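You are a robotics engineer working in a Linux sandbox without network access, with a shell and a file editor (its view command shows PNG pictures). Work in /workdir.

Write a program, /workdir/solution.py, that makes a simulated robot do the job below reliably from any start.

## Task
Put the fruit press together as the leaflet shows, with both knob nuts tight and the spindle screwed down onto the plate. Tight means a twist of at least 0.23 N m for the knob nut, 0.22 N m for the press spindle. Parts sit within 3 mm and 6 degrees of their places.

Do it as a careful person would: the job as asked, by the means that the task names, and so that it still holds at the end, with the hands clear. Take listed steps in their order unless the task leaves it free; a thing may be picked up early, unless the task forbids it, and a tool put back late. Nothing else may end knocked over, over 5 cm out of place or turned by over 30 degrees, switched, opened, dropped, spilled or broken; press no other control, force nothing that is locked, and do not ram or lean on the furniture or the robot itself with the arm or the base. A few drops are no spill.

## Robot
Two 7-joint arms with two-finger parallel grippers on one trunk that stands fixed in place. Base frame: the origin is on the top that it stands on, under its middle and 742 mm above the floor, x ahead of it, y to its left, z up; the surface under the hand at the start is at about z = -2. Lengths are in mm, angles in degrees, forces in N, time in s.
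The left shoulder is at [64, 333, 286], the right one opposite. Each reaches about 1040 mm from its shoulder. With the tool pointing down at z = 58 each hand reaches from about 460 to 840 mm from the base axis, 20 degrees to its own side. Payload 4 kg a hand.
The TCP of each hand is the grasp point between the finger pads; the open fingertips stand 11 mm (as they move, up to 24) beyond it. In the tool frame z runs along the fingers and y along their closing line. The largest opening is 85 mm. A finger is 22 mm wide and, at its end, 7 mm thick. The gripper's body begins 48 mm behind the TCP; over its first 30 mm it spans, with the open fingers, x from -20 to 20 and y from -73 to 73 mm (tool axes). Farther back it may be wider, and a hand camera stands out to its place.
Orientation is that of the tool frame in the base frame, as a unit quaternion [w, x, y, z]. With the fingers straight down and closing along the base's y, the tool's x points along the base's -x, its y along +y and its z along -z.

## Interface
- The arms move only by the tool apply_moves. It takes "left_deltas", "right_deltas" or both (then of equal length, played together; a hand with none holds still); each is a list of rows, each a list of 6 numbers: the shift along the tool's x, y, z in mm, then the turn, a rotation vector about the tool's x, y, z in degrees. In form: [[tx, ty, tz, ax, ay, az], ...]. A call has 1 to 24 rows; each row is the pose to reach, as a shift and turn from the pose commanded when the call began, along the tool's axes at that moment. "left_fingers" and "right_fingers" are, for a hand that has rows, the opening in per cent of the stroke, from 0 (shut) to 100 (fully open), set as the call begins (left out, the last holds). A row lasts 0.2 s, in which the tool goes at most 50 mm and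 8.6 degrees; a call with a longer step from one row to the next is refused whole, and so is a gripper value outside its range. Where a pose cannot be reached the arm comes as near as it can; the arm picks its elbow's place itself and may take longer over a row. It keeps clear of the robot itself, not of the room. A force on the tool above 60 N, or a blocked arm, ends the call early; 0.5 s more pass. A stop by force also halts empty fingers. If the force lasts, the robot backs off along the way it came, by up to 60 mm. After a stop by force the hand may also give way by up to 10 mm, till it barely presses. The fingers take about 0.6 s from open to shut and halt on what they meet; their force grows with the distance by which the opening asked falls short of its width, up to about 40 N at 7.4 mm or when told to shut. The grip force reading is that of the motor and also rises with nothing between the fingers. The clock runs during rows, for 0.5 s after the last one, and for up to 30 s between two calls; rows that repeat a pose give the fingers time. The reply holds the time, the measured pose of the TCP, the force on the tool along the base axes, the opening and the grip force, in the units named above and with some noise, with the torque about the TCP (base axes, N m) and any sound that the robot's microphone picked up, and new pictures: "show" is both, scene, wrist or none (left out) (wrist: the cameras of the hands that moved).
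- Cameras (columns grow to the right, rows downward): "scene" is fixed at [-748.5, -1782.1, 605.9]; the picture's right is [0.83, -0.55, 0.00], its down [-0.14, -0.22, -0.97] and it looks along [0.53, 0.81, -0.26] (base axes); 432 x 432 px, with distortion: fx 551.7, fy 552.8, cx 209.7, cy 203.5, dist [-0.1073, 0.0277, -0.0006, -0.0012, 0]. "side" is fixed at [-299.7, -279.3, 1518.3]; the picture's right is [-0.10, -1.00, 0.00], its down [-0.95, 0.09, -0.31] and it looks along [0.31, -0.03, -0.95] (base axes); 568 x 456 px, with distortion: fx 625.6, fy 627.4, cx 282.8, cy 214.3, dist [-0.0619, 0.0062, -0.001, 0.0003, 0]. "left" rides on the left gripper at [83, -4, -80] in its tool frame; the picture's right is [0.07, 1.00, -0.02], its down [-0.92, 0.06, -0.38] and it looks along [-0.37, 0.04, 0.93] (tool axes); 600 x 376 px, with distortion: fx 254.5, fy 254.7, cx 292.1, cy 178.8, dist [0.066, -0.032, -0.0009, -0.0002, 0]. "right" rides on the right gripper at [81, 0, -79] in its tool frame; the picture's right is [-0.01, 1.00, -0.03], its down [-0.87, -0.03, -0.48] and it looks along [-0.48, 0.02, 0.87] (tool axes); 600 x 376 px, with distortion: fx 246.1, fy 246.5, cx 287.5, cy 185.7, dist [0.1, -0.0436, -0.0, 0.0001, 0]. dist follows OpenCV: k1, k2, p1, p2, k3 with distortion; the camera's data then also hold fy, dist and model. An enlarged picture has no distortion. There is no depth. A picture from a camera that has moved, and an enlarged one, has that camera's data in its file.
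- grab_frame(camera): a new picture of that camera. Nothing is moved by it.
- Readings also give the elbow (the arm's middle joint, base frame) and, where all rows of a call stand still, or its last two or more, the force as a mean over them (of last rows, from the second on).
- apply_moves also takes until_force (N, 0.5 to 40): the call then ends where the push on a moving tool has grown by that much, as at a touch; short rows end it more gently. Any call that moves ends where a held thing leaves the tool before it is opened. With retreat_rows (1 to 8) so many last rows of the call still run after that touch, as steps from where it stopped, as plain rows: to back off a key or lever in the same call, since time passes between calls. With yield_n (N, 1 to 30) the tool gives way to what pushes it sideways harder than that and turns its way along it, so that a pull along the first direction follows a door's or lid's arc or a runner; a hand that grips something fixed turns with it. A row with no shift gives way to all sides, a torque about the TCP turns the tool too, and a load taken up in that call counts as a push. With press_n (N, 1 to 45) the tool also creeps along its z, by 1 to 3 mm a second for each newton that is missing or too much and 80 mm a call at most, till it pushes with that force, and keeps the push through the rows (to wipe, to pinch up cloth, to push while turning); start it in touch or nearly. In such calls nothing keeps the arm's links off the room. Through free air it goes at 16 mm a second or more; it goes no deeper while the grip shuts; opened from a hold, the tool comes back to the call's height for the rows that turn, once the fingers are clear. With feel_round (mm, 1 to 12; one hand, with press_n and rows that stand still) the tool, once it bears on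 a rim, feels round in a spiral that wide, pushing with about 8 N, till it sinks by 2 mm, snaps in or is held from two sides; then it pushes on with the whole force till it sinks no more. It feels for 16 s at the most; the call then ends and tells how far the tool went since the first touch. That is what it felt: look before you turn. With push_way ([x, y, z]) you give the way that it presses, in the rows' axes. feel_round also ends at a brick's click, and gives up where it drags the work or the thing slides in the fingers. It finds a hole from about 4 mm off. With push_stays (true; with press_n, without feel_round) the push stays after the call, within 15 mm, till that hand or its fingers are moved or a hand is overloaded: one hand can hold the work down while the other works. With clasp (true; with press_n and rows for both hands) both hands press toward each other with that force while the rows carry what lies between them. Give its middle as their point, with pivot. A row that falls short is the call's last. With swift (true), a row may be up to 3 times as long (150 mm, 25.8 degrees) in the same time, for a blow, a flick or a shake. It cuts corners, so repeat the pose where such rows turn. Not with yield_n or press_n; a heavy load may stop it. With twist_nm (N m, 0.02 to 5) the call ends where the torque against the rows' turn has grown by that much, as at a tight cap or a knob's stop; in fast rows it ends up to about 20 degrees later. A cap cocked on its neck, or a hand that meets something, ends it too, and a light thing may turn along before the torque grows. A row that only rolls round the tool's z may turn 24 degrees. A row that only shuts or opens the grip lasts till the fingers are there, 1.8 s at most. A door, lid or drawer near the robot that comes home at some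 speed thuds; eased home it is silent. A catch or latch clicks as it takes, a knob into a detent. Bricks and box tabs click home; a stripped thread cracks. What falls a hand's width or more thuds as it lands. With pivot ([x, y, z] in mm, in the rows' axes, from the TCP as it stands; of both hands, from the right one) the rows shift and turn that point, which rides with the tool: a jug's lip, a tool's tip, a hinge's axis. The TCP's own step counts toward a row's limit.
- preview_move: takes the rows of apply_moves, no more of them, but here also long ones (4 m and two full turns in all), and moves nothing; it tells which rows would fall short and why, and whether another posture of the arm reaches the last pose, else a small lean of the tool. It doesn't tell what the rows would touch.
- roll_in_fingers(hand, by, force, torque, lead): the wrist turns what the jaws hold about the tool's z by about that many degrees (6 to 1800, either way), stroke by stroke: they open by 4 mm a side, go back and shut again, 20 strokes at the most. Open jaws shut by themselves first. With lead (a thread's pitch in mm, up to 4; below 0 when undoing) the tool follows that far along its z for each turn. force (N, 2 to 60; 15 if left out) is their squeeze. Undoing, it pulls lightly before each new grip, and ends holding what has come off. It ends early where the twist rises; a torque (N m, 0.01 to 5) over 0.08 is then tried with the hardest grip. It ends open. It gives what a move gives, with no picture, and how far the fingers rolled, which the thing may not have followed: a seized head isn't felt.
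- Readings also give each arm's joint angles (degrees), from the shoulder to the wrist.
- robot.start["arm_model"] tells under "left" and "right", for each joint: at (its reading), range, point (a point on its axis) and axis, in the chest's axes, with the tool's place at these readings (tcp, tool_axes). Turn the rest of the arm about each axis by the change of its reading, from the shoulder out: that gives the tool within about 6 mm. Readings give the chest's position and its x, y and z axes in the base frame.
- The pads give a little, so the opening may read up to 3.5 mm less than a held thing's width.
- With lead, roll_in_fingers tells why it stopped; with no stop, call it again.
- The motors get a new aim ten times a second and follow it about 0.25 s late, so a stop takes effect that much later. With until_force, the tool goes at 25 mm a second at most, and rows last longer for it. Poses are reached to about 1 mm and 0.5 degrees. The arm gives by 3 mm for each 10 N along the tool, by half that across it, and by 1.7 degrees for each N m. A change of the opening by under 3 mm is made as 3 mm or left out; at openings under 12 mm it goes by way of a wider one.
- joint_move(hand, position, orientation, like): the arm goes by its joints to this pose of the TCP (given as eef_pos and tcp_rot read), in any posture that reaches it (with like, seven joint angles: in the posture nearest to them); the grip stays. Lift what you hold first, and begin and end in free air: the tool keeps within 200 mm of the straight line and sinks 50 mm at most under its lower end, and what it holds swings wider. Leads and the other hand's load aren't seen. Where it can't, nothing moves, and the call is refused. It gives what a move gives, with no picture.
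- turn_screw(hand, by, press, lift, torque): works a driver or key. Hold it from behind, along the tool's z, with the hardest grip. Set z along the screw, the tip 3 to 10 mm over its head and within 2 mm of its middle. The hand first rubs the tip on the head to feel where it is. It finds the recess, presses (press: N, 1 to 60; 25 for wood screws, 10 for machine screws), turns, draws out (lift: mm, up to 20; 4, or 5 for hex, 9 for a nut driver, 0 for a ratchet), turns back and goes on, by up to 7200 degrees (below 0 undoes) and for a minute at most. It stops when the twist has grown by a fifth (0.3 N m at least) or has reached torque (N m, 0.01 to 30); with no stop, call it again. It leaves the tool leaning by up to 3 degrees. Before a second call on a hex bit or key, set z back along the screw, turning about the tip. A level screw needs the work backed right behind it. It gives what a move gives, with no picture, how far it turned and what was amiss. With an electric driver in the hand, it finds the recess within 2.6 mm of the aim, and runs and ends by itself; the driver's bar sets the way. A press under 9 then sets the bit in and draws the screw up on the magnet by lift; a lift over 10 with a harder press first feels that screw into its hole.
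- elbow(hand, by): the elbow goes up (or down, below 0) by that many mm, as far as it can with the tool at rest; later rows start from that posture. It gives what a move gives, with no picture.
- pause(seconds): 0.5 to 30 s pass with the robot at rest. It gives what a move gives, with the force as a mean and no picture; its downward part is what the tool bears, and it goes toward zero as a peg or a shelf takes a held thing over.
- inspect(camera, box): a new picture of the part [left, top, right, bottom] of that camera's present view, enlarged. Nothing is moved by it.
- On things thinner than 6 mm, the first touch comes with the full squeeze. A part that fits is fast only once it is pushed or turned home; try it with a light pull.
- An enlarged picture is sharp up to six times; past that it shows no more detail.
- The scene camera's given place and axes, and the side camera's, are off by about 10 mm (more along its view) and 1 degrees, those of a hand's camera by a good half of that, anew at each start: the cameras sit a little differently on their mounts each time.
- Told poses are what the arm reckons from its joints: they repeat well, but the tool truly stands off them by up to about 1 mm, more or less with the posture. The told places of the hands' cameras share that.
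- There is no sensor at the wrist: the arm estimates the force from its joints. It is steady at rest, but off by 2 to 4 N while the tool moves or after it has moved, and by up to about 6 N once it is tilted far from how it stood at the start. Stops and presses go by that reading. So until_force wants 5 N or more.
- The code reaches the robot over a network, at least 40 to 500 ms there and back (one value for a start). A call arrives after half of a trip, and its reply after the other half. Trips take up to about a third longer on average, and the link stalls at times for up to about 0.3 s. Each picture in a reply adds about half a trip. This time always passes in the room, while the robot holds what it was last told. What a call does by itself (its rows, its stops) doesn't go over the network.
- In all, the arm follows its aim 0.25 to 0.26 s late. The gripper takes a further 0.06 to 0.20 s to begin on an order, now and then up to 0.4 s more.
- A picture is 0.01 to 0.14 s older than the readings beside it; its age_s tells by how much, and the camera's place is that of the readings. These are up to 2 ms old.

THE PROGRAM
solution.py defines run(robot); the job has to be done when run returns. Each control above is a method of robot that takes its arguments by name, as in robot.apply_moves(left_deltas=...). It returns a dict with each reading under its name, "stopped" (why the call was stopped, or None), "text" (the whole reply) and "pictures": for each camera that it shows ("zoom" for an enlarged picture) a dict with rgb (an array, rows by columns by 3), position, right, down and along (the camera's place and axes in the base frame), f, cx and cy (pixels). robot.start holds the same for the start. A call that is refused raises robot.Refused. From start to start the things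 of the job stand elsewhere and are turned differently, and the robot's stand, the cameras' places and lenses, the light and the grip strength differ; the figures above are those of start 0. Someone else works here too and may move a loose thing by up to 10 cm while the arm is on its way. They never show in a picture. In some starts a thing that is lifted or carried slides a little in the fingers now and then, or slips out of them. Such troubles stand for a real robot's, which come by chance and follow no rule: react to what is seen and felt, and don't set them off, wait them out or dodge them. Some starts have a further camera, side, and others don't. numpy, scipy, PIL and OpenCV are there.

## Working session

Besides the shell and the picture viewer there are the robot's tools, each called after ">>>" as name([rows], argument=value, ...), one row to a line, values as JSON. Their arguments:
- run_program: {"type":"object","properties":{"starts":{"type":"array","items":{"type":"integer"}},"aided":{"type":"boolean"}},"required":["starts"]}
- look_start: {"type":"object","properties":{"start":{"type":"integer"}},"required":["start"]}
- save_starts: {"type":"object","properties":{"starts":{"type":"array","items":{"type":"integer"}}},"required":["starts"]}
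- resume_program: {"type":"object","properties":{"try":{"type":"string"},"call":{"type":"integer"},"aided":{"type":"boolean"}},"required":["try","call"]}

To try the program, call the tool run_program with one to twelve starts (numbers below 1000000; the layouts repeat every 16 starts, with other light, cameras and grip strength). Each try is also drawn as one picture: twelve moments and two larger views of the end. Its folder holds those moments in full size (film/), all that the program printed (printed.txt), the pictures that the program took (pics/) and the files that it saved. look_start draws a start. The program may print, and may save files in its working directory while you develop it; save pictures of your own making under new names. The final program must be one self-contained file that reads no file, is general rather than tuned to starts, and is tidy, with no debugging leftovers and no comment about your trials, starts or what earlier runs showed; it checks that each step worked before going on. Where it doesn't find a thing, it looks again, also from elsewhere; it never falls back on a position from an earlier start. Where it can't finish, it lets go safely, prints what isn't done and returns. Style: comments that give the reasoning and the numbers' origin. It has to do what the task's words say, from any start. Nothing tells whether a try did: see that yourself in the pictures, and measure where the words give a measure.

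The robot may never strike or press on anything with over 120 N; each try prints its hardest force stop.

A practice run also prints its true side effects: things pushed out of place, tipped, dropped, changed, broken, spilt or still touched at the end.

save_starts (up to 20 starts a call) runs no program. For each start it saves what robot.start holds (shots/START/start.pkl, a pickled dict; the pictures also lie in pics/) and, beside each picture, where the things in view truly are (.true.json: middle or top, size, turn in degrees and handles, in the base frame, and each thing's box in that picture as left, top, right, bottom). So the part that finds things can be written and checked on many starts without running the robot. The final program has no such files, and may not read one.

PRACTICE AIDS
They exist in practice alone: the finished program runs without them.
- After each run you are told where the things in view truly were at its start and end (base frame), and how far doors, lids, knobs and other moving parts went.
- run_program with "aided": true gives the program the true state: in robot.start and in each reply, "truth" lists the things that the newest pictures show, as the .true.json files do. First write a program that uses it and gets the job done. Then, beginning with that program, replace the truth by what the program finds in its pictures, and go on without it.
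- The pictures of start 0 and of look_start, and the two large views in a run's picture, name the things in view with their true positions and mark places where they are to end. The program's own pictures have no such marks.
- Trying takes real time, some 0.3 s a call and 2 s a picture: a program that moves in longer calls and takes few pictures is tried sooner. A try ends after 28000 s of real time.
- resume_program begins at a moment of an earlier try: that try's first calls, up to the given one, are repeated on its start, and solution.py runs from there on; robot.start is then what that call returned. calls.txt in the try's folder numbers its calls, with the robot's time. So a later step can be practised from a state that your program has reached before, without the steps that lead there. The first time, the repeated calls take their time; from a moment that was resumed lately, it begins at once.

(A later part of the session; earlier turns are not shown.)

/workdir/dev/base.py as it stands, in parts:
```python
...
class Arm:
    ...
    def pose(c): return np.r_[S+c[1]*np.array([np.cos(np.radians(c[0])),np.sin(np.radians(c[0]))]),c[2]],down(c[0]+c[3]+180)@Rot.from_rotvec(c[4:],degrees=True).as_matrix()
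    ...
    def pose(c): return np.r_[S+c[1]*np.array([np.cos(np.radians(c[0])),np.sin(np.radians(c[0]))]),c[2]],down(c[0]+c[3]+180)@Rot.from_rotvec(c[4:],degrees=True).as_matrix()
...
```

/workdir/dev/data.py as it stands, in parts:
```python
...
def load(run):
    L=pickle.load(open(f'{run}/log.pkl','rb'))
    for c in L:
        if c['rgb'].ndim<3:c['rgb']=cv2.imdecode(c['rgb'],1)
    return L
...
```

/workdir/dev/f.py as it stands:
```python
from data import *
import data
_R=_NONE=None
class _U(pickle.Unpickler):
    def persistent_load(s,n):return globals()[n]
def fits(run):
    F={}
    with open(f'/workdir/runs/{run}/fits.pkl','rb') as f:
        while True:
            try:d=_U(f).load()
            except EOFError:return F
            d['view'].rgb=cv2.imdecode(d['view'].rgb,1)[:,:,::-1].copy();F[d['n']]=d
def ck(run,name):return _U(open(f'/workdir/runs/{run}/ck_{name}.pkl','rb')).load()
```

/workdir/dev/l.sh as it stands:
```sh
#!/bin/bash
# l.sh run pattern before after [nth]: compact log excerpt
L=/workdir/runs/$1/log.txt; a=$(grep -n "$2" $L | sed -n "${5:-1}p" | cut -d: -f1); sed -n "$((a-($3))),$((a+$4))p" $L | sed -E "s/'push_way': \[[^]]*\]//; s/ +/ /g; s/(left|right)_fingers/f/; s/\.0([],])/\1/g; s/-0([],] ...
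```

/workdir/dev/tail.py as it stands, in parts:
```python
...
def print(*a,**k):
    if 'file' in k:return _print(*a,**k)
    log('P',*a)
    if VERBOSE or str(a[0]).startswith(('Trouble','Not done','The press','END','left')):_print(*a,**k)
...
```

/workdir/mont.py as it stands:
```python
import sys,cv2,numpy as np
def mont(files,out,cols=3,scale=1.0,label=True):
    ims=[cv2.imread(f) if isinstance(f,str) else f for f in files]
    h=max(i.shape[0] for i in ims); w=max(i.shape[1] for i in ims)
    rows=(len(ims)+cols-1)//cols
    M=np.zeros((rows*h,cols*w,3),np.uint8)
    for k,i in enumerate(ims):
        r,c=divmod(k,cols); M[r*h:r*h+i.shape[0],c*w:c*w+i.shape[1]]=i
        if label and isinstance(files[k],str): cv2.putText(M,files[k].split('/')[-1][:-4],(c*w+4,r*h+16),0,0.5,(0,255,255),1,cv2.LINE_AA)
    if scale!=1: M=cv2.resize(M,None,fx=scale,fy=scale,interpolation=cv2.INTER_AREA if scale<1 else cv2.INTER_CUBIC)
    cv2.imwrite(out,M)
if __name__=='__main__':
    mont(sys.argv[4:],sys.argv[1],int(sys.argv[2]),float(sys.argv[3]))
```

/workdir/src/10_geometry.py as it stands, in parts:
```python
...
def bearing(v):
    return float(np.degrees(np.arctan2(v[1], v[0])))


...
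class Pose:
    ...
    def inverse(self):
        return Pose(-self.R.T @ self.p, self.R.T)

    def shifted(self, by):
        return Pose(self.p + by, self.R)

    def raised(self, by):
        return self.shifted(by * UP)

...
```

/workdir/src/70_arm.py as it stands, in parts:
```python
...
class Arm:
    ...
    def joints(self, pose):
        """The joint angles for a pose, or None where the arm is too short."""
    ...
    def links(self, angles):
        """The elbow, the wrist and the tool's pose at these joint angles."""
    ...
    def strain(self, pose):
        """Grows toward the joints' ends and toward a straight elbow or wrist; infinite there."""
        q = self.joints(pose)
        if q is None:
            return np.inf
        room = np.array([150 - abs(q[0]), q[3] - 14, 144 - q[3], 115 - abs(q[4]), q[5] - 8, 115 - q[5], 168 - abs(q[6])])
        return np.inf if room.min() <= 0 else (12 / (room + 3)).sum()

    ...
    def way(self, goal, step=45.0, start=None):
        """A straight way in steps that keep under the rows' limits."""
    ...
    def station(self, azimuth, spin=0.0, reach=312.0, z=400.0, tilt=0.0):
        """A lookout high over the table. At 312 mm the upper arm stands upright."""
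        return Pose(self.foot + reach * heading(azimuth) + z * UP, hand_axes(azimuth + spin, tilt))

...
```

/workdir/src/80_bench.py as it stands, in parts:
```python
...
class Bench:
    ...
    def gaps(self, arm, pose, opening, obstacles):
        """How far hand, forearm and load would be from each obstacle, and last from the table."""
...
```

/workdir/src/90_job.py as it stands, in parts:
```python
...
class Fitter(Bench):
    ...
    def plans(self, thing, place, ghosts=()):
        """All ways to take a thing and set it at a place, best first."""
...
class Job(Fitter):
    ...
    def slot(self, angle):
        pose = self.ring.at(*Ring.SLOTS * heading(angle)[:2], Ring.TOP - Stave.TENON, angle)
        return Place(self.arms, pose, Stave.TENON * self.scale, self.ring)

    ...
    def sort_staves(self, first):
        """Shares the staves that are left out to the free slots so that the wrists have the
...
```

View /workdir/runs/058_start25/film.png

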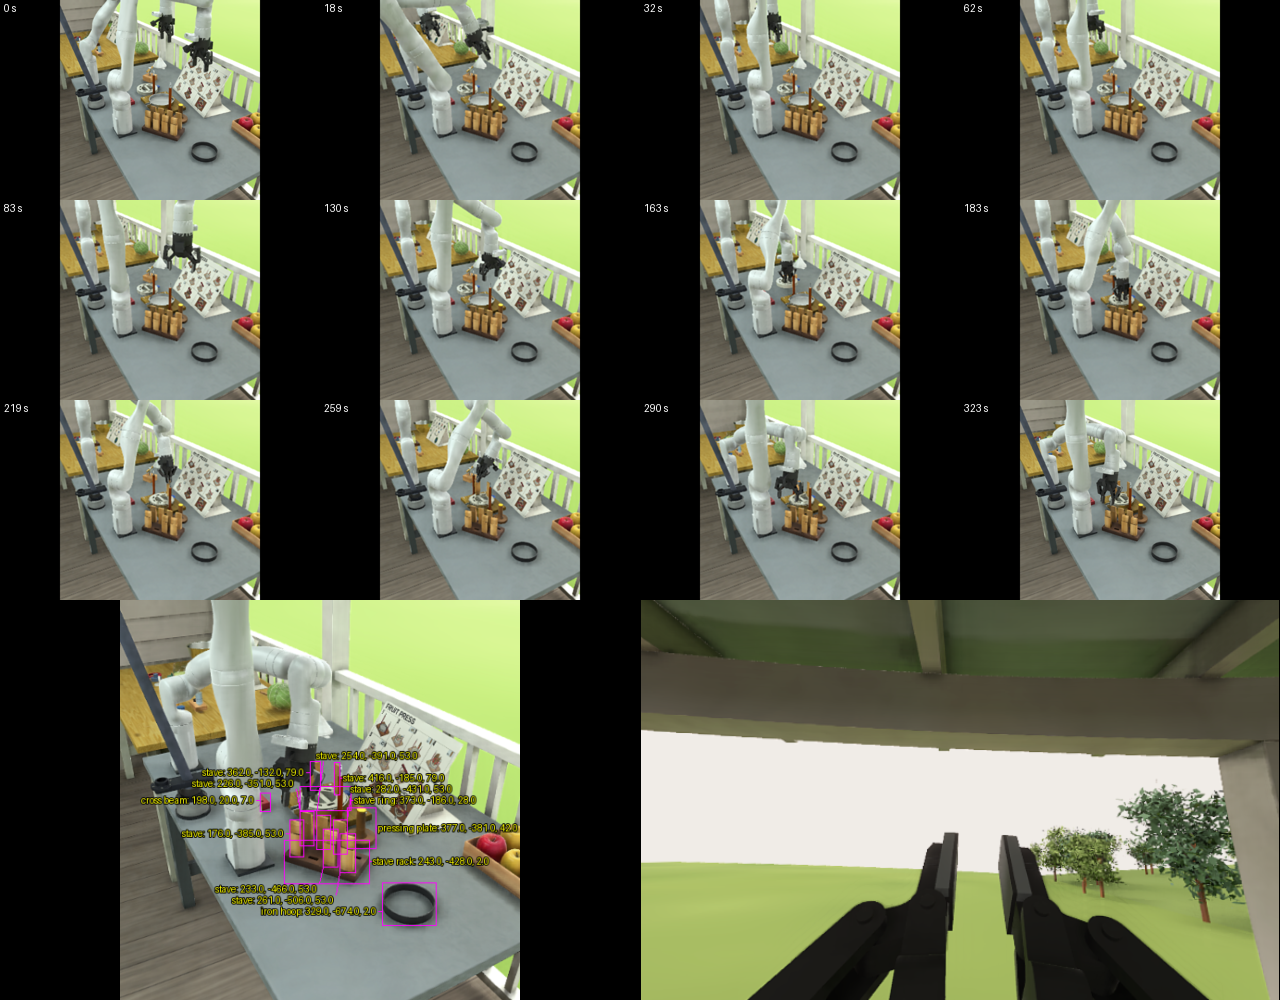

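```bash
cd /workdir/dev && cat data.py | head -20; cat > t1.py <<'E'
from f import *
np.set_printoptions(suppress=True,precision=1,linewidth=200)
job=ck('058_start25','clearingthehands')
arm=[a for a in job.arms if a.name=='left'][0]
print(arm.aim.p,arm.angles,arm.joints(arm.aim),arm.load.name)
j3=ck('058_start25','stave3')
j3.sort_staves(2)
pl=j3.plans(j3.staves[2],j3.slot(270))
print([(round(p.cost,1),p.arm.name) for p in pl][:10])
goal=pl[0].goal.raised(18*job.scale+25)@arm.hold.inverse()
aim=arm.aim.raised(166.1-arm.aim.p[2]);arm.aim=arm.pose=aim;arm.angles=arm.joints(aim)
self=job
obstacles=self.obstacles(arm)
def lifted(pose, height, pull):
    home = arm.station(bearing(pose.p - arm.foot), z=pose.p[2]).p - pose.p
    for share in np.linspace(pull, 1, 20):
        higher = pose.shifted(share * home).raised(max(0, height - pose.p[2]))
        if arm.strain(higher) < max(2.5, arm.strain(pose) + 0.1):
            break
    return higher
def room(poses, opening):
    if not all(map(arm.reaches, poses)):
        return -np.inf
    G=np.array([self.gaps(arm, pose, opening, obstacles) for pose in poses])
    i,k=np.unravel_index(G.argmin(),G.shape)
    return round(G.min(),1),i,type((obstacles+[0])[k]).__name__
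hang = arm.pose.p[2] - (arm.pose@arm.hold).p[2]
print(room([aim],33),room([goal],33),arm.joints(goal),arm.strain(aim))
for pull, extra in product((0, 0.5, 1), range(0, 181, 60)):
    first, last = (lifted(pose, self.table + 170 + hang + extra, pull) for pose in (arm.aim, goal))
    if room([first,last],33)==-np.inf:print(pull,extra,'inf');continue
    a, b = arm.joints(first), arm.joints(last)
    across = [arm.links(q)[2] for q in np.linspace(a, b, 2 + int(np.abs((b - a) * (3, 3, 3, 3, 1, 1, 1)).max() / 6))]
    print(pull,extra,first.p,last.p,room(arm.way(first,20),33),room(arm.way(goal,20,last),33),room(across,33))
E
python3 t1.py
```

```text
import glob,pickle,os,sys,json,time
src=''.join(open(f).read() for f in sorted(glob.glob('/workdir/src/*.py')))
exec(compile(src,'src','exec'))
sys.path.append('/workdir')
from mont import mont
np.set_printoptions(suppress=True,precision=2,linewidth=200)
def load(run):
    L=pickle.load(open(f'{run}/log.pkl','rb'))
    for c in L:
        if c['rgb'].ndim<3:c['rgb']=cv2.imdecode(c['rgb'],1)
    return L
SUR={int(r.split('start')[1]):r for r in glob.glob('/workdir/runs/00[89]_start*')}
def mounts(k,force=False):
    f=f'/workdir/dev/mount{k}.npy'
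    if force or not os.path.exists(f):
        L=load(SUR[k]);M=[]
        for a in('left','right'):
            t=time.time();V=[View(c,Pose(),Pose(c['p'],c['R'])) for c in L if c['arm']==a]
            m,n=calibrate(V);M.append(np.r_[m.p,turn_vector(m.R)]);print(k,a,M[-1],n,round(time.time()-t,1))
        np.save(f,M)
[ 181.1 -382.9  226.2] [ 73.6  65.7  -1.3  12.7 -14.3  96.2  68.7] [ 74.   65.5   0.   12.9 -15.2  96.1  68.6] stave
[(np.float64(14.5), 'left'), (np.float64(14.8), 'right'), (np.float64(15.2), 'left'), (np.float64(15.7), 'left'), (np.float64(17.2), 'left'), (np.float64(18.2), 'left'), (np.float64(18.9), 'right'), (np.float64(24.7), 'left')]
(np.float64(22.0), np.int64(0), 'ParkedArm') (np.float64(25.0), np.int64(0), 'Ring') [ 57.9  41.4   0.   72.8 -10.5  52.4  37.1] 1.6825272959629975
0 0 [ 173.9 -340.2  271.6] [ 361.2 -234.8  271.6] (np.float64(-6.5), np.int64(5), 'ParkedArm') (np.float64(25.0), np.int64(4), 'Ring') (np.float64(-6.5), np.int64(0), 'ParkedArm')
0 60 [ 170.3 -318.9  331.6] [ 361.2 -234.8  331.6] (np.float64(-16.8), np.int64(8), 'ParkedArm') (np.float64(25.0), np.int64(7), 'Ring') (np.float64(-16.8), np.int64(0), 'ParkedArm')
0 120 [ 163.  -276.3  391.6] [ 361.2 -234.8  391.6] (np.float64(-21.0), np.int64(10), 'ParkedArm') (np.float64(25.0), np.int64(10), 'Ring') (np.float64(-18.1), np.int64(0), 'ParkedArm')
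0 180 [ 155.8 -233.6  451.6] [ 353.1 -219.6  451.6] (np.float64(-21.1), np.int64(9), 'ParkedArm') (np.float64(25.0), np.int64(13), 'Ring') (np.float64(1.8), np.int64(0), 'ParkedArm')
0.5 0 [ 146.7 -180.3  271.6] [284.  -90.1 271.6] (np.float64(-21.0), np.int64(4), 'ParkedArm') (np.float64(13.9), np.int64(3), 'Stave') (np.float64(40.0), np.int64(0), 'Pole')
0.5 60 [ 146.7 -180.3  331.6] [284.  -90.1 331.6] (np.float64(-21.1), np.int64(5), 'ParkedArm') (np.float64(18.4), np.int64(4), 'Stave') (np.float64(40.0), np.int64(0), 'Pole')
0.5 120 [ 146.7 -180.3  391.6] [284.  -90.1 391.6] (np.float64(-21.1), np.int64(6), 'ParkedArm') (np.float64(25.0), np.int64(13), 'Ring') (np.float64(40.0), np.int64(0), 'Pole')
0.5 180 [ 146.7 -180.3  451.6] [284.  -90.1 451.6] (np.float64(-21.0), np.int64(7), 'ParkedArm') (np.float64(25.0), np.int64(16), 'Ring') (np.float64(40.0), np.int64(0), 'Pole')
1 0 [112.3  22.4 271.6] [206.8  54.7 271.6] (np.float64(-20.9), np.int64(4), 'ParkedArm') (np.float64(15.2), np.int64(12), 'Stave') (np.float64(35.4), np.int64(0), 'Pole')
1 60 [112.3  22.4 331.6] [206.8  54.7 331.6] (np.float64(-21.1), np.int64(4), 'ParkedArm') (np.float64(15.1), np.int64(12), 'Stave') (np.float64(39.0), np.int64(0), 'Pole')
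1 120 [112.3  22.4 391.6] [206.8  54.7 391.6] (np.float64(-21.0), np.int64(4), 'ParkedArm') (np.float64(13.9), np.int64(13), 'Stave') (np.float64(39.0), np.int64(0), 'Pole')
1 180 [112.3  22.4 451.6] [206.8  54.7 451.6] (np.float64(-20.8), np.int64(5), 'ParkedArm') (np.float64(19.1), np.int64(15), 'Stave') (np.float64(39.0), np.int64(0), 'Pole')
```

```bash
cd /workdir && ls shots | tr '\n' ' '; ls dev | tr '\n' ' '; cat truth.py | head -40; grep -h "out of reach" runs/058_start25/log.txt | cut -c150-600
```

```text
0 1 10 1000 1001 11 12 13 14 15 16 17 18 19 2 3 32 33 4 5 6 7 8 9 a1.py a2.py a3.py a4.py ba.py ba2.py base.py d1.py d2.py d3.py d4.py data.py det0.pkl det1.pkl det11.pkl det12.pkl det13.pkl det14.pkl det2.pkl det3.pkl det4.pkl det5.pkl det6.pkl det7.pkl det8.pkl det9.pkl e1.py e2.py e3.py e4.py e5.py e6.py e7.py f.py g1.py g2.py g3.py grab.py h.py l.sh m1.py m2.py m3.py m4.py m5.py mount0.npy mount1.npy mount11.npy mount12.npy mount13.npy mount14.npy mount2.npy mount3.npy mount4.npy mount5.npy mount6.npy mount7.npy mount8.npy mount9.npy n1.py n2.py n3.py o1.txt o2.txt q.py q1.py q2.py sl.py slides.npy st.py sv.py sv2.py sv3.py sv4.py sv5.py t1.py t2.py t3.py t4.py t5.py tail.py tz.py w.py x.py import json,pickle,glob
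def things(d):
    seen={}
    for f in sorted(glob.glob(f'{d}/pics/000_*.true.json')):
        for t in json.load(open(f))['things']:
            seen[(t['name'],tuple(t['centre']))]=t
    return list(seen.values())
if __name__=='__main__':
  import sys
  for i in sys.argv[1:]:
    d=pickle.load(open(f'shots/{i}/start.pkl','rb'))
    print('==',i,'L',d['left_eef_pos'],'R',d['right_eef_pos'],list(d['pictures']), 'sh',d['arm_model']['left']['point'][0],d['arm_model']['right']['point'][0])
    T=things(f'shots/{i}')
    st=[t for t in T if t['name']=='stave']
    import numpy as np
    print('  staves',len(st),np.mean([t['centre'] for t in st],0).round(),st[0]['size'],[int(t['yaw']) for t in st],st[0]['foot_top_z'])
    print('  '+' | '.join(f"{t['name'].split()[-1]} {[int(x) for x in t['centre'][:2]]} {[int(x) for x in t['size']]} y{int(t['yaw'])} z{int(t['foot_top_z'][0])}"+(f" tilt{t['tilt']}" if t['tilt'] else '') for t in sorted(T,key=lambda t:t['name']) if t['name']!='stave'))
eft hand out of reach, approached as far as the arm can: row 6 (row 6: joint 4 at its end (1 is at the shoulder); short by 6.0 mm and 0.0 degrees)']
'left hand out of reach, approached as far as the arm can: row 2 (row 2: joint 4 at its end (1 is at the shoulder); short by 4.0 mm and 1.0 degrees)']
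```

```bash
cd /workdir && dev/l.sh 058_start28 "STEP the plate" 6 50 | cut -c1-200
```

```text
[388] r (2,[0,0,0,0,0,0]) -> [376.5,-304.7,283.5] F [-1,1.5,0.6] Tz -0.14 op 85.3 0.1 
[390] r (5,[73.8,-56.9,19.8,0,0,0]) -> [319,-228.2,283] F [-1.1,0.5,1.1] Tz -0.12 op 85.3 0.1 
[392] r (5,[10.7,94.6,2.9,0,0,0]) -> [414.3,-217,282.7] F [-2.7,1,1.5] Tz -0.12 op 85.3 0.0 
[393] fit 138 stave ring 0.61 152 x [ 0.43 0.34 0.3 0. 0. -1.32] at [ 367.42 -189.06 19.77] yaw 36.4 lean 0.0 TRUE-fit [1,0.7,3.1] tilt 0
[393] P hoop [-1.14 -0.41 -0.17] [-0.85 1.12] [-0.66 0.44] -0.3
[393] CHECKPOINT plate 393
[393] STEP the plate
[393] TAKE pressing plate [140. 160. -7.43] right cost 8.5 grip [ 0. 0. 101.44] yaw 80 tilt 0
[394] joint r -> [140.2,160.2,186.4] F [1,-0.1,1.9] Tz 0.02 op 85.3 0.2 
[395] r (3,[0,0,22.6,0,0,0]) {f: 46.1} -> [139.7,159.5,163.9] F [-1.2,-0.2,1.8] Tz 0.1 op 39.1 0.0 
[396] fit 139 pressing plate 0.80 132 x [ 1.51 -4.35 -0.28 0. 0. 0. ] at [141.51 155.65 -7.71] yaw 0.0 lean 0.0 TRUE-fit [0.5,4.3,5.8] tilt 0
[397] r (8,[-4,2.2,32.3,0,0,0]) {until_force: 12} -> [141.3,154.9,131.6] F [-0.5,0.9,0.9] Tz 0.09 op 39.1 0.0 
[398] fit 140 pressing plate 0.76 132 x [-0.12 -0.04 0.08 0. 0. 0. ] at [141.39 155.62 -7.63] yaw 0.0 lean 0.0 TRUE-fit [0.6,4.4,5.8] tilt 0
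[399] r (9,[-0.1,-0.1,37.9,0,0,0]) {until_force: 12} -> [141.4,155.4,93.6] F [-0.7,0.6,0.9] Tz 0.09 op 39.1 0.0 
[400] r (4,[0,0,0,0,0,0]) {f: 0.0} -> [141.4,155.5,93.8] F [-0.9,0.7,1.3] Tz 0.09 op 24.8 66.7 
[401] r (7,[0,0,-55,0,0,0]) -> [141.1,155.5,148.7] F [-0.7,1.1,0.5] Tz -0.06 op 24.8 66.6 
[402] fit 141 pressing plate HELD 0.70 118 x [-0. -0.04 1.37 -0.33 0.05 -0.04] at [141.61 155.45 48.65] yaw -0.0 lean 0.3 TRUE-fit [0.7,3.5,3.5] tilt 0
[403] fit 142 pressing plate HELD 0.78 118 x [-0.25 -0.04 1.3 -0.34 2.82 -0.04] at [141.65 155.54 48.57] yaw -0.0 lean 0.4 (27 guesses) TRUE-fit [0.7,3.6,3.6] tilt 0
[404] fit 143 pressing plate HELD 0.51 122 x [ 0.12 0.2 -0.02 -0.22 0.16 0.04] at [141.72 155.31 48.62] yaw 0.0 lean 0.6 TRUE-fit [0.7,3.4,3.5] tilt 0
[405] r (7,[0,0,-173.8,0,0,0]) -> [141.4,155.5,322.9] F [-0.6,0.7,-0.5] Tz 0.09 op 24.8 66.3 
[406] joint r -> [367.8,-190.1,322.6] F [-0.6,1.3,0.6] Tz 0.02 op 24.8 66.7 
[407] r (6,[-0.1,0.6,59.8,0,0,0]) -> [367.6,-189.9,262.4] F [0,1.3,-0.1] Tz 0.06 op 24.8 67.2 
[408] fit 144 pressing plate HELD 0.63 121 x [-0.02 -0.2 -0.05 -0.05 -0.07 -0.03] at [ 367.73 -189.38 162.28] yaw -43.3 lean 0.2 TRUE-fit [2.3,2.5,3.9] tilt 1
[409] fit 145 pressing plate HELD 0.75 121 x [ 2.83 -0.48 -0.86 0.11 -3.5 -0.02] at [ 367.33 -189.71 161.47] yaw -43.3 lean 0.6 (27 guesses) TRUE-fit [3.9,3.2,4.7] tilt 1
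[410] fit 146 pressing plate HELD 0.42 124 x [ 0.68 -0.11 0.94 0.05 0.12 0. ] at [ 367.75 -189.43 162.41] yaw -43.3 lean 0.5 TRUE-fit [3.4,2.9,3.7] tilt 1
[411] r (5,[0.5,-0.4,21.1,-0.2,-0.4,0]) -> [368.2,-189,241.8] F [-0.9,1.5,0.7] Tz 0.05 op 24.8 67.0 
[412] fit 147 pressing plate HELD 0.70 124 x [-0.05 0.63 -0.2 0.06 0.39 -0.03] at [ 367.72 -189.29 141.61] yaw -43.3 lean 0.2 TRUE-fit [3.2,2.1,3.5] tilt 0
[413] fit 148 pressing plate HELD 0.73 124 x [ 0.24 0.59 -0.12 0.01 -2.52 -0.03] at [ 367.93 -189.28 141.69] yaw -43.3 lean 0.3 (27 guesses) TRUE-fit [3,2,3.4] tilt 0
[414] r (6,[0.1,0.3,-0.1,0,0,0]) -> [368.6,-188.9,241.4] F [-0.4,1.1,0.1] Tz 0.04 op 24.8 67.3 
[415] r (6,[0.3,0.5,-0.4,0,0,0]) -> [369.1,-189.6,242.3] F [-0.2,-0.5,0.9] Tz 0.02 op 24.8 66.9 
[416] r (6,[0.4,-0.1,0.2,0,0,0]) -> [369.6,-189.4,242.1] F [-1.1,0.7,0.4] Tz 0.0 op 24.8 66.7 
[417] r (24,[0.3,0.6,70.6,0,0,0]) {until_force: 12} -> [370.7,-189.2,237.3] F [-1.2,1.3,2.3] Tz -0.04 op 24.8 66.5 stopped in row 5 (right hand): the force on the tool ch
[418] r (2,[-2,-1,-4.7,0.1,-0.1,-0.3]) -> [366.9,-189.9,241.2] F [-0.7,-0.2,-0.6] Tz -0.07 op 24.8 66.7 
[419] fit 149 pressing plate HELD 0.67 120 x [ 0.01 -0.03 -0.23 -0.03 -0.26 -0.03] at [ 366.16 -190. 140.78] yaw -43.1 lean 0.2 TRUE-fit [3.7,2.9,4.4] tilt 1
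[420] fit 150 pressing plate HELD 0.75 120 x [ 0.16 0.13 0.51 0.09 -2.79 -0. ] at [ 365.5 -190.07 141.53] yaw -43.1 lean 0.7 (27 guesses) TRUE-fit [2.9,1.8,3.6] tilt 1
[421] r (6,[1.3,0.5,-0.7,0,0,0.1]) -> [368.7,-189.5,242.4] F [0,1.4,0.5] Tz 0.03 op 24.8 66.2 
[422] r (24,[-0.2,0.5,70.7,0,0,0]) {until_force: 12} -> [368.6,-188.6,237.1] F [0.7,1.1,1.1] Tz -0.07 op 24.8 66.6 stopped in row 5 (right hand): the force on the tool ch
[423] r (2,[-0.6,0.7,-5.1,0.1,-0.2,0.2]) -> [368.4,-190.6,241.9] F [0.2,0.9,-1] Tz -0.08 op 24.8 66.2 
[424] fit 151 pressing plate HELD 0.72 120 x [-0.01 -0.1 0.23 -0.03 -0.02 -0.02] at [ 367.56 -190.87 141.71] yaw -43.1 lean 0.3 TRUE-fit [3.2,2.8,3.4] tilt 1
[425] fit 152 pressing plate HELD 0.77 120 x [ 0.27 0.01 0.38 0.02 -2.72 -0.01] at [ 367.32 -190.83 141.87] yaw -43.1 lean 0.6 (27 guesses) TRUE-fit [3.2,2.6,3.3] tilt 1
[426] r (6,[2.7,-0.5,0,0,0,0.1]) -> [370.3,-188.2,241.8] F [-0.2,0.7,0.5] Tz 0.02 op 24.8 66.9 
[427] r (6,[1,0.1,-0.1,0,0,-0.2]) -> [371.4,-188,241.9] F [-0.7,0.2,-0.5] Tz 0.08 op 24.8 66.2 
[428] r (6,[0.4,0,0,0,0,0.1]) -> [371.5,-187.5,241.7] F [-0.9,1.3,-0.8] Tz 0.07 op 24.8 66.5 
[429] r (24,[0.2,0.5,70.4,0,0,0]) {until_force: 12} -> [372.2,-186.9,237.9] F [-1.1,-0.1,0.7] Tz 0.12 op 24.8 67.1 stopped in row 5 (right hand): the force on the tool ch
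[430] r (3,[-4.5,-0.2,-4,-0.1,0.1,0.2]) -> [367.8,-190.1,241.6] F [0.5,0.2,0] Tz 0.04 op 24.8 66.9 
[431] fit 153 pressing plate HELD 0.73 120 x [-0.03 0.02 -0.14 0.02 0.28 -0.02] at [ 366.38 -190.65 141.29] yaw -43.8 lean 0.7 TRUE-fit [3.1,2.4,3.9] tilt 1
[432] fit 154 pressing plate HELD 0.81 120 x [-0.17 0.01 -0.33 0.02 0.23 -0.02] at [ 366.34 -190.7 141.09] yaw -43.8 lean 0.6 (27 guesses) TRUE-fit [3.2,2.4,4.1] tilt 1
[433] r (6,[-0.4,0.1,-0.3,0,0,-0.3]) -> [367.8,-190.1,241.9] F [-1.1,0,0.1] Tz 0.23 op 24.8 66.7 
[434] r (6,[-0.4,0.2,-0.1,0,0,0]) -> [367.3,-190.6,241.5] F [-0.3,0.6,1] Tz 0.15 op 24.8 67.2 
[435] r (24,[0.2,0.6,70.2,0,0,0]) {until_force: 12} -> [367,-190.7,171.5] F [-1,1,0.8] Tz 0.21 op 24.8 66.6 
[436] r (12,[0.1,0.3,35.1,0,0,0]) {until_force: 12} -> [366.6,-190.6,141.5] F [-1.9,0.2,0.8] Tz 0.02 op 24.8 66.6 stopped in row 12 (right hand): the force on the tool ch
[437] fit 155 pressing plate HELD 0.55 105 x [-0.07 -0.07 0.18 0.05 -0.1 0.01] at [ 366.12 -191.22 41.36] yaw -43.3 lean 0.3 TRUE-fit [3.8,3,3.8] tilt 0
[438] fit 156 pressing plate HELD 0.53 105 x [-0.11 -0.09 -0.02 0.11 -0.8 -0. ] at [ 366.9 -190.56 41.15] yaw -43.3 lean 0.5 (27 guesses) TRUE-fit [3.5,2.7,4] tilt 0
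[439] r (6,[1.8,-0.1,-0.7,0,0,0]) -> [368.9,-190,141.8] F [-0.8,1,-0.6] Tz 0.1 op 24.8 66.4 
[440] r (6,[0.9,-0.6,-0.5,0,0,0.1]) -> [368.8,-188.4,142.6] F [-0.3,0,-0.2] Tz 0.13 op 24.8 66.4 
[441] r (6,[0.3,0.4,0.1,0,0,0.1]) -> [369.4,-189,141.8] F [-0.9,0.1,0.2] Tz 0.13 op 24.8 67.2 
[442] r (6,[0.2,-0.2,-0.5,0,0,0.1]) -> [369.2,-188.9,142.8] F [-0.8,0.3,0.1] Tz 0.14 op 24.8 66.4 
```

```bash
cd /workdir && grep -E "  pin|P studs|P hoop|P plate" runs/058_start28/log.txt | cut -c1-200; grep -E " fit " runs/058_start28/log.txt | sed -E 's/ +/ /g; s/ [0-9]+s\]/]/; s/ x \[[^]]*\]//; s/yaw.*TRUE-fit//' | awk 'NR<=30 || NR%8==0' | head -46
```

```text
[37 136s]   pin 3 post's stud [0.71 0.69] x [0.08 0.69 2.42 0.1  0.2 ] at [ 427.9  -269.72  190.58]
[43 150s]   pin 5 post's stud [0.85 0.58] x [-0.9   0.84 -0.58  0.1   0.05] at [ 308.27 -109.27  187.57]
[43 150s] P studs [ 427.9  -269.72  190.58] [ 308.27 -109.27  187.57] 0.7194900102464317 -7.431503375697889 0.9681861784033196
[353 625s] P hoop [ 2.34 -6.2  12.34] [-2.69  0.47] [-0.63 -0.09] 1.1
[373 653s] P hoop [-1.55 -0.02  0.8 ] [-2.59  2.19] [-0.79 -0.09] 1.0
[393 679s] P hoop [-1.14 -0.41 -0.17] [-0.85  1.12] [-0.66  0.44] -0.3
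[31] fit 1 press base 0.72 380 at [ 368.5 -190.26 -7.42] yaw 36.5 lean 0.0 
[46] fit 6 stave ring 0.97 249 at [258.28 6.58 -5.07]  [0.7, 2.7, 2.9] tilt 0
[48] fit 7 stave ring 0.99 237 at [258.34 6.89 -4.33]  [0.7, 2.4, 2.2] tilt 0
[52] fit 8 stave ring HELD 0.93 212 at [258.45 7.2 50.71]  [0.6, 2.1, 2.1] tilt 0
[56] fit 9 stave ring HELD 0.95 208 at [ 368.02 -189.87 62.2 ]  [0.4, 1.5, 1.7] tilt 0
[58] fit 10 stave ring HELD 0.95 206 at [ 368.2 -189.44 40.8 ]  [1.2, 1.1, 2.1] tilt 0
[60] fit 11 stave ring HELD 0.97 205 at [ 367.93 -189.39 20.8 ]  [1.5, 1.1, 2.1] tilt 0
[63] fit 12 stave ring 0.97 254 at [ 368.2 -189.48 20.09]  [1.3, 1.1, 2.8] tilt 0
[67] fit 13 stave 0.93 138 at [ 283.08 -410.41 -3.44]  [2.2, -2.1, 5.3] tilt 0
[69] fit 14 stave 0.91 140 at [ 282.81 -410.41 -3.26]  [2.5, -2.1, 5.1] tilt 0
[73] fit 15 stave HELD 0.70 153 at [ 283.54 -410.49 58.02]  [2.1, -2.3, 2.9] tilt 0
[74] fit 16 stave HELD 0.67 153 at [ 283.37 -410.4 58.12]  [2.1, -2.3, 2.7] tilt 0
[75] fit 17 stave HELD 0.31 159 at [ 283.41 -410.48 57.49]  [2.4, -2.7, 3.4] tilt 0
[79] fit 18 stave HELD 0.84 146 at [ 408.9 -158.87 67.18]  [2.6, -1.0, 3.7] tilt 1
[81] fit 19 stave ring 0.87 250 at [ 367.14 -188.82 20.3 ]  [2.3, 0.5, 2.6] tilt 0
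[82] fit 20 stave HELD 0.64 159 at [ 409.01 -160.87 46.6 ]  [1.8, -0.5, 4.3] tilt 1
[83] fit 21 stave HELD 0.85 159 at [ 409.45 -161.48 48.46]  [0.8, 0.8, 2.4] tilt 1
[84] fit 22 stave HELD 0.50 153 at [ 409.17 -161.2 47.36]  [1.5, -0.1, 3.5] tilt 1
[88] fit 23 stave HELD 0.86 138 at [ 407.49 -157.82 24.38]  [1.7, -0.0, 3.5] tilt 1
[91] fit 24 stave 0.93 165 at [ 407.69 -158.22 24.81]  [1.8, 0.4, 3.1] tilt 0
[95] fit 25 stave 0.75 164 at [ 353.74 -533.76 -2.83]  [2.5, -3.7, 4.7] tilt 0
[97] fit 26 stave 0.62 171 at [ 354.12 -534.28 -2.04]  [2.1, -3.2, 3.9] tilt 0
[101] fit 27 stave HELD 0.86 126 at [ 353.5 -535.81 58.44]  [2.6, -3.6, 2.5] tilt 1
[102] fit 28 stave HELD 0.54 120 at [ 353.72 -536.16 58.78]  [2.1, -1.8, 2.1] tilt 1
[106] fit 29 stave HELD 0.90 120 at [ 337.03 -148.71 67.77]  [2.9, 2.0, 2.1] tilt 0
[108] fit 30 stave ring 0.77 142 at [ 367.5 -190.31 21.12]  [1.9, 2.0, 1.7] tilt 0
[109] fit 31 stave HELD 0.92 120 at [ 337.17 -148.59 46.83]  [2.7, 1.8, 2.1] tilt 0
[112] fit 32 stave HELD 0.89 99 at [ 337.79 -149.85 26. ]  [2.3, 2.4, 1.9] tilt 0
[115] fit 33 stave 0.95 165 at [ 337.91 -149.7 25.45]  [1.9, 2.2, 2.4] tilt 0
[120] fit 34 stave 0.75 160 at [ 306.9 -560.58 -2.78]  [2.8, -3.8, 4.7] tilt 0
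[130] fit 36 stave 0.84 160 at [ 308.36 -559.88 -1.75]  [2.2, -3.4, 3.6] tilt 0
[152] fit 44 stave HELD 0.84 94 at [ 396.95 -229.55 26.1 ]  [3.2, 2.1, 1.8] tilt 1
[172] fit 52 stave HELD 0.83 159 at [ 325.95 -218.63 65.81]  [2.7, -1.0, 3.1] tilt 1
[194] fit 60 stave 0.95 165 at [ 331.21 -493.73 -3.32]  [2.1, -1.8, 5.2] tilt 0
[210] fit 68 stave HELD 0.60 117 at [ 374.87 -137.68 46.17]  [0.7, 0.7, 1.7] tilt 1
[229] fit 76 stave HELD 0.78 154 at [ 308.26 -454.04 59.44]  [0.7, 0.9, 2.4] tilt 0
[245] fit 84 stave 0.71 136 at [ 417.98 -195.98 24.89]  [1.0, 1.5, 3.0] tilt 0
[264] fit 92 stave HELD 0.88 120 at [ 318.41 -181.3 46.48]  [0.9, -0.8, 2.4] tilt 1
[285] fit 100 stave HELD 0.53 156 at [ 284.78 -520.15 59.7 ]  [0.8, -0.6, 2.2] tilt 0
[306] fit 108 iron hoop 0.54 136 at [ 495.85 -671.77 -7.32]  [1.1, -2.2, 5.6] tilt 0
[331] fit 116 iron hoop HELD 0.73 114 at [ 367.44 -187.56 142.19]  [0.6, 1.6, 2.1] tilt 0
[373] fit 132 stave ring 0.45 150 at [ 367.29 -189.59 19.47]  [1.3, 1.1, 3.4] tilt 0
[408] fit 144 pressing plate HELD 0.63 121 at [ 367.73 -189.38 162.28]  [2.3, 2.5, 3.9] tilt 1
[425] fit 152 pressing plate HELD 0.77 120 at [ 367.32 -190.83 141.87]  [3.2, 2.6, 3.3] tilt 1
[475] fit 168 stave ring 0.30 67 at [ 367.85 -190.31 19.22]  [0.8, 1.8, 3.6] tilt 0
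```

```bash
cd /workdir && cat src/20_view.py; python3 mont.py v/a.png 4 0.6 runs/058_start28/f{139,140,141,142,147,148,155,138}.jpg
```

```text
# ------------------------------------------------------------------------------ pictures

class View:
    """A hand camera's picture. `mount` is the correction to the camera's told pose."""

    def __init__(self, picture, mount, tool):
        self.rgb = np.asarray(picture["rgb"], np.uint8)
        axes = np.array([picture["right"], picture["down"], picture["along"]], float).T
        self.told = Pose(picture["position"], Rotation.from_matrix(axes).as_matrix())
        self.eye = self.told @ mount
        self.tool = tool
        self.f = np.array([picture["f"], picture.get("fy", picture["f"])], float)
        # cx and cy count from the picture's corner, array indices from a pixel's middle.
        self.centre = np.array([picture["cx"], picture["cy"]], float) - 0.5
        self.dist = np.array(picture.get("dist", np.zeros(5)), float)
        self.size = np.array(self.rgb.shape[1::-1])

    def project(self, points):
        v = (np.asarray(points, float) - self.eye.p) @ self.eye.R
        n = v[..., :2] / np.maximum(v[..., 2:], 1.0)
        if self.dist.any():
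            k1, k2, p1, p2, _ = self.dist
            x, y = np.clip(n[..., 0], -2, 2), np.clip(n[..., 1], -2, 2)
            r2 = np.minimum(x * x + y * y, 3.0)  # the polynomial folds back outside the picture
            n = n * (1 + k1 * r2 + k2 * r2 * r2)[..., None] + np.stack(
                [2 * p1 * x * y + p2 * (r2 + 2 * x * x), p1 * (r2 + 2 * y * y) + 2 * p2 * x * y], -1)
        return n * self.f + self.centre

    def contains(self, pixels, border=0.0):
        return ((pixels >= border) & (pixels <= self.size - 1 - border)).all(-1)

    def rays(self, pixels):
        """Unit directions of pixels, in the camera's own axes."""
        matrix = np.array([[self.f[0], 0, self.centre[0]], [0, self.f[1], self.centre[1]], [0, 0, 1]])
        flat = cv2.undistortPoints(np.reshape(pixels, (-1, 1, 2)).astype(float), matrix, self.dist)
        return unit(np.c_[flat[:, 0], np.ones(len(flat))])

    def colours(self, pixels):
        """The colours at a two-dimensional array of pixels."""
        return cv2.remap(self.rgb.astype(np.float32), pixels.astype(np.float32), None,
                         cv2.INTER_LINEAR, borderMode=cv2.BORDER_REPLICATE)

    def fingers(self):
        """Mask of the open fingers, from their stated size with 10 mm to spare."""
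        mask = np.zeros(self.rgb.shape[:2], np.uint8)
        for side in (-1, 1):
            corners = [(x, side * y, z) for x in (-21, 21) for y, z in ((33, 21), (66, 21), (0, -45), (95, -45))]
            hull = cv2.convexHull(self.project(self.tool(corners)).astype(np.int32))
            cv2.fillConvexPoly(mask, hull, 1)
        return mask


def calibrate(views):
    """The mount correction under which rays to the same landmarks meet best.

    Returns it with the number of landmark pairs that agree with it."""
    sift = cv2.SIFT_create(nfeatures=900, contrastThreshold=0.02, enable_precise_upscale=True)
    marks = []
    for view in views:
        points, looks = sift.detectAndCompute(cv2.cvtColor(view.rgb, cv2.COLOR_RGB2GRAY), 1 - view.fingers())
        if len(points) >= 10:
            marks.append((view, view.rays(np.array([k.pt for k in points])), looks))

    def gaps(mount, pair):
        """The angle (mrad) by which each two rays miss one plane, and whether they converge."""
        first, second, a, b = pair
        first, second = first.told @ mount, second.told @ mount
        a, b, base = a @ first.R.T, b @ second.R.T, second.p - first.p
        na, nb = np.cross(base, a), np.cross(base, b)
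        return 1000 * (na * b).sum(1) / np.sqrt((na * na + nb * nb).sum(1)), (a - b) @ base > 0

    pairs = []
    for i, (first, a, looks_a) in enumerate(marks):
        for second, b, looks_b in marks[:i]:
            found = np.array([(m.queryIdx, m.trainIdx) for m, n in cv2.BFMatcher().knnMatch(looks_a, looks_b, k=2)
                              if m.distance < 0.8 * n.distance], int).reshape(-1, 2)
            gap, ahead = gaps(Pose(), (first, second, a[found[:, 0]], b[found[:, 1]]))
            found = found[ahead & (np.abs(gap) < 60)]  # the told mount explains no larger miss
            if len(found) >= 8 and np.linalg.norm(first.told.p - second.told.p) > 30:
                pairs.append((first, second, a[found[:, 0]], b[found[:, 1]]))

    def misses(x):
        mount = Pose(x[:3], turn(*x[3:]))
        return np.concatenate([gaps(mount, pair)[0] for pair in pairs] + [x / 10])

    x = np.zeros(6)
    for softness in (10, 3, 1):  # one pixel is about 4 mrad
        x = least_squares(misses, x, loss="cauchy", f_scale=softness, xtol=1e-4).x
    return Pose(x[:3], turn(*x[3:])), int((np.abs(misses(x)) < 3).sum())
```

View /workdir/v/a.png

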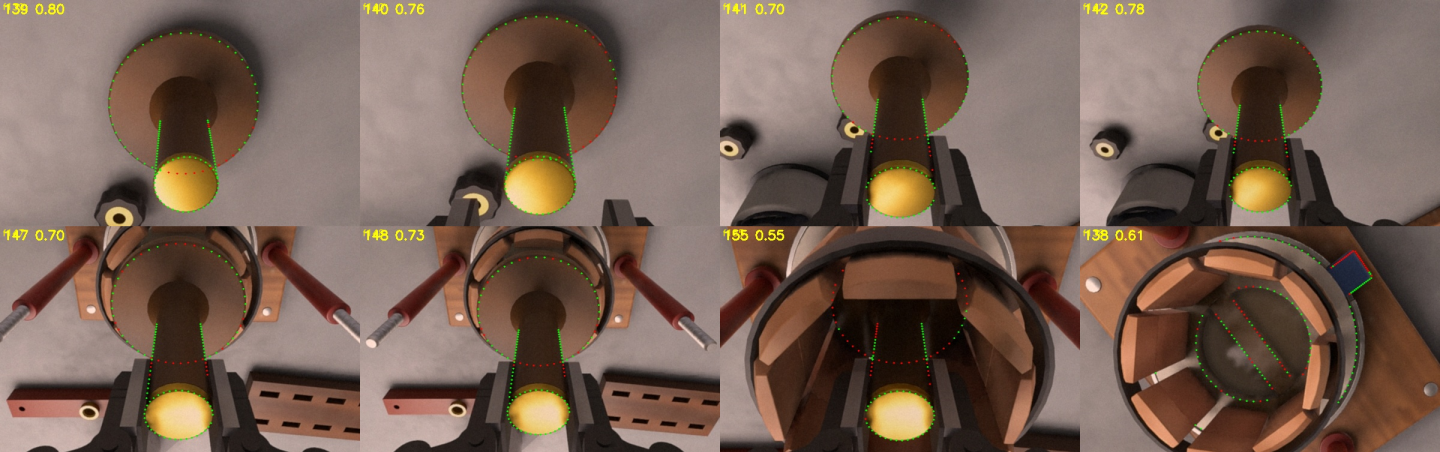

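```bash
cd /workdir/dev && ls ../runs/058_start28/pics | head -50 | tr '\n' ' '; ls ../runs/058_start28/pics | wc -l; cat ../runs/058_start28/pics/003_right.json 2>/dev/null | head -c 900; echo; cat ../src/30_edges.py | sed -n 60,140p
```

```text
000_left.json 000_left.png 000_right.json 000_right.png 000_scene.json 000_scene.png 000_side.json 000_side.png 001_left.json 001_left.png 001_right.json 001_right.png 006_left.json 006_left.png 006_right.json 006_right.png 007_left.json 007_left.png 007_right.json 007_right.png 009_left.json 009_left.png 009_right.json 009_right.png 010_left.json 010_left.png 010_right.json 010_right.png 011_left.json 011_left.png 011_right.json 011_right.png 013_left.json 013_left.png 013_right.json 013_right.png 014_left.json 014_left.png 014_right.json 014_right.png 015_left.json 015_left.png 015_right.json 015_right.png 020_left.json 020_left.png 020_right.json 020_right.png 021_left.json 021_left.png 438

        beyond = normals.get((b, a), normal)
        if normal @ (eye - a) > 0 and (beyond @ (eye - a) <= 0 or normal @ beyond < 0.7 and a < b):
            lines.append(line(a, b, ANY, step if a[2] == b[2] else 2 * step))
    return np.vstack(lines)


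def moved(outline, pose, scale=1.0):
    return np.c_[pose(scale * outline[:, :3]), outline[:, 3:6] @ pose.R.T, outline[:, 6:]]


def edges_near(view, outline, reach):
    """Searches `reach` mm to both sides of each sample for colour steps that suit its cue.

    Gives the samples' pixels, their outward normals in mm per pixel, and the offsets (mm)
    and strengths (0 to 1) of the best steps."""
    pixels = view.project(outline[:, :3])
    along = unit(view.project(outline[:, :3] + 0.1 * outline[:, 3:6]) - pixels)
    out = np.c_[-along[:, 1], along[:, 0]]
    per_mm = view.f[0] / np.maximum((outline[:, :3] - view.eye.p) @ view.eye.R[:, 2], 30)
    spacing = np.maximum(0.5, reach * per_mm / 24)
    across = spacing[:, None, None] * np.arange(-28, 29)[:, None] * out[:, None]
    strip = pixels[:, None, None] + np.array([-2.4, -1.2, 0, 1.2, 2.4])[:, None, None] * along[:, None, None]
    profile = view.colours((strip + across[:, None]).reshape(len(pixels), -1, 2))
    profile = cv2.GaussianBlur(profile.reshape(len(pixels), 5, -1, 3).mean(1), (7, 1), 1.3)
    drop = profile[:, :-4] - profile[:, 4:]
    cue = outline[:, None, 6:]
    step = np.where(cue.any(-1), (drop * cue).sum(-1), 0.7 * np.linalg.norm(drop, axis=-1))
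    before, here, after = step[:, :-2], step[:, 1:-1], step[:, 2:]
    place = np.arange(-25, 26) + 0.5 * (before - after) / np.minimum(before - 2 * here + after, -1e-6)
    # Steps under 3 grey levels are grain; from about 20 on, one is as good as another.
    height = np.where((here > before) & (here >= after), np.maximum(here - 3, 0), 0)
    height *= view.contains(pixels, 4)[:, None]
    best = np.argsort(-height, axis=1)[:, :4]
    height, place = np.take_along_axis(height, best, 1), np.take_along_axis(place, best, 1)
    strength = height / (0.5 * height + 0.5 * height[:, :1] + 6)
    return pixels, out / per_mm[:, None], np.clip(place, -26, 26) * (spacing / per_mm)[:, None], strength


def settle(trace, views, spread, reach, fine=0.3):
    """Finds the x for which the outlines trace(x, view) lie on the edges of all views.

    `spread` is how far each entry of x may be from zero. The tolerance shrinks from `reach`
    to `fine` mm, so that the outline as a whole decides which edges are its own. Returns x
    and, for each view, the support (0 to 1) of each sample, NaN where it is out of sight."""
    spread = np.array(spread, float)
    x = np.zeros(len(spread))
    for width in (reach, max(reach / 3, 4 * fine)):
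        slopes, offsets, strengths, seen = [], [], [], []
        for view in views:
            pixels, out, offset, strength = edges_near(view, trace(x, view), width)
            slopes.append(np.stack([100 * ((view.project(trace(x + nudge, view)[:, :3]) - pixels) * out).sum(1)
                                    for nudge in np.diag(spread / 100)], 1))
            offsets.append(offset)
            strengths.append(strength)
            seen.append(view.contains(pixels, 4))
        slope, offset, strength = np.vstack(slopes), np.vstack(offsets), np.vstack(strengths)
        so_far, change = x / np.maximum(spread, 1e-9), np.zeros(len(x))
        for tolerance in np.r_[np.geomspace(width / 2, fine, 16), [fine] * 4]:
            miss = offset - (slope @ change)[:, None]
            pull = strength * np.exp(-0.5 * (miss / tolerance) ** 2)
            share = pull / (pull.sum(1, keepdims=True) + 0.3)
            # Neighbouring samples err alike, so five of them count as one against the spread.
            weighted = slope.T / (5 * tolerance ** 2)
            change += np.linalg.solve((weighted * share.sum(1)) @ slope + np.eye(len(x)),
                                      weighted @ (share * miss).sum(1) - so_far - change)
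        x = x + change * spread
    support = np.where(np.concatenate(seen), (strength * (np.abs(miss) < 2 * fine)).max(1) > 0.3, np.nan)
    return x, np.split(support, np.cumsum([len(s) for s in seen])[:-1])


def weakest(view, outline, support):
    """The share of an outline that is supported, in the direction where it is least.

    A plain mean would be content with a long part that has slid along its length."""
    along = unit(view.project(outline[:, :3] + 0.1 * outline[:, 3:6]) - view.project(outline[:, :3]))
    weights = (along @ np.array([heading(a)[:2] for a in range(0, 180, 15)]).T) ** 2
    return float((np.nan_to_num(support) @ weights / (weights.sum(0) + 1)).min())
```

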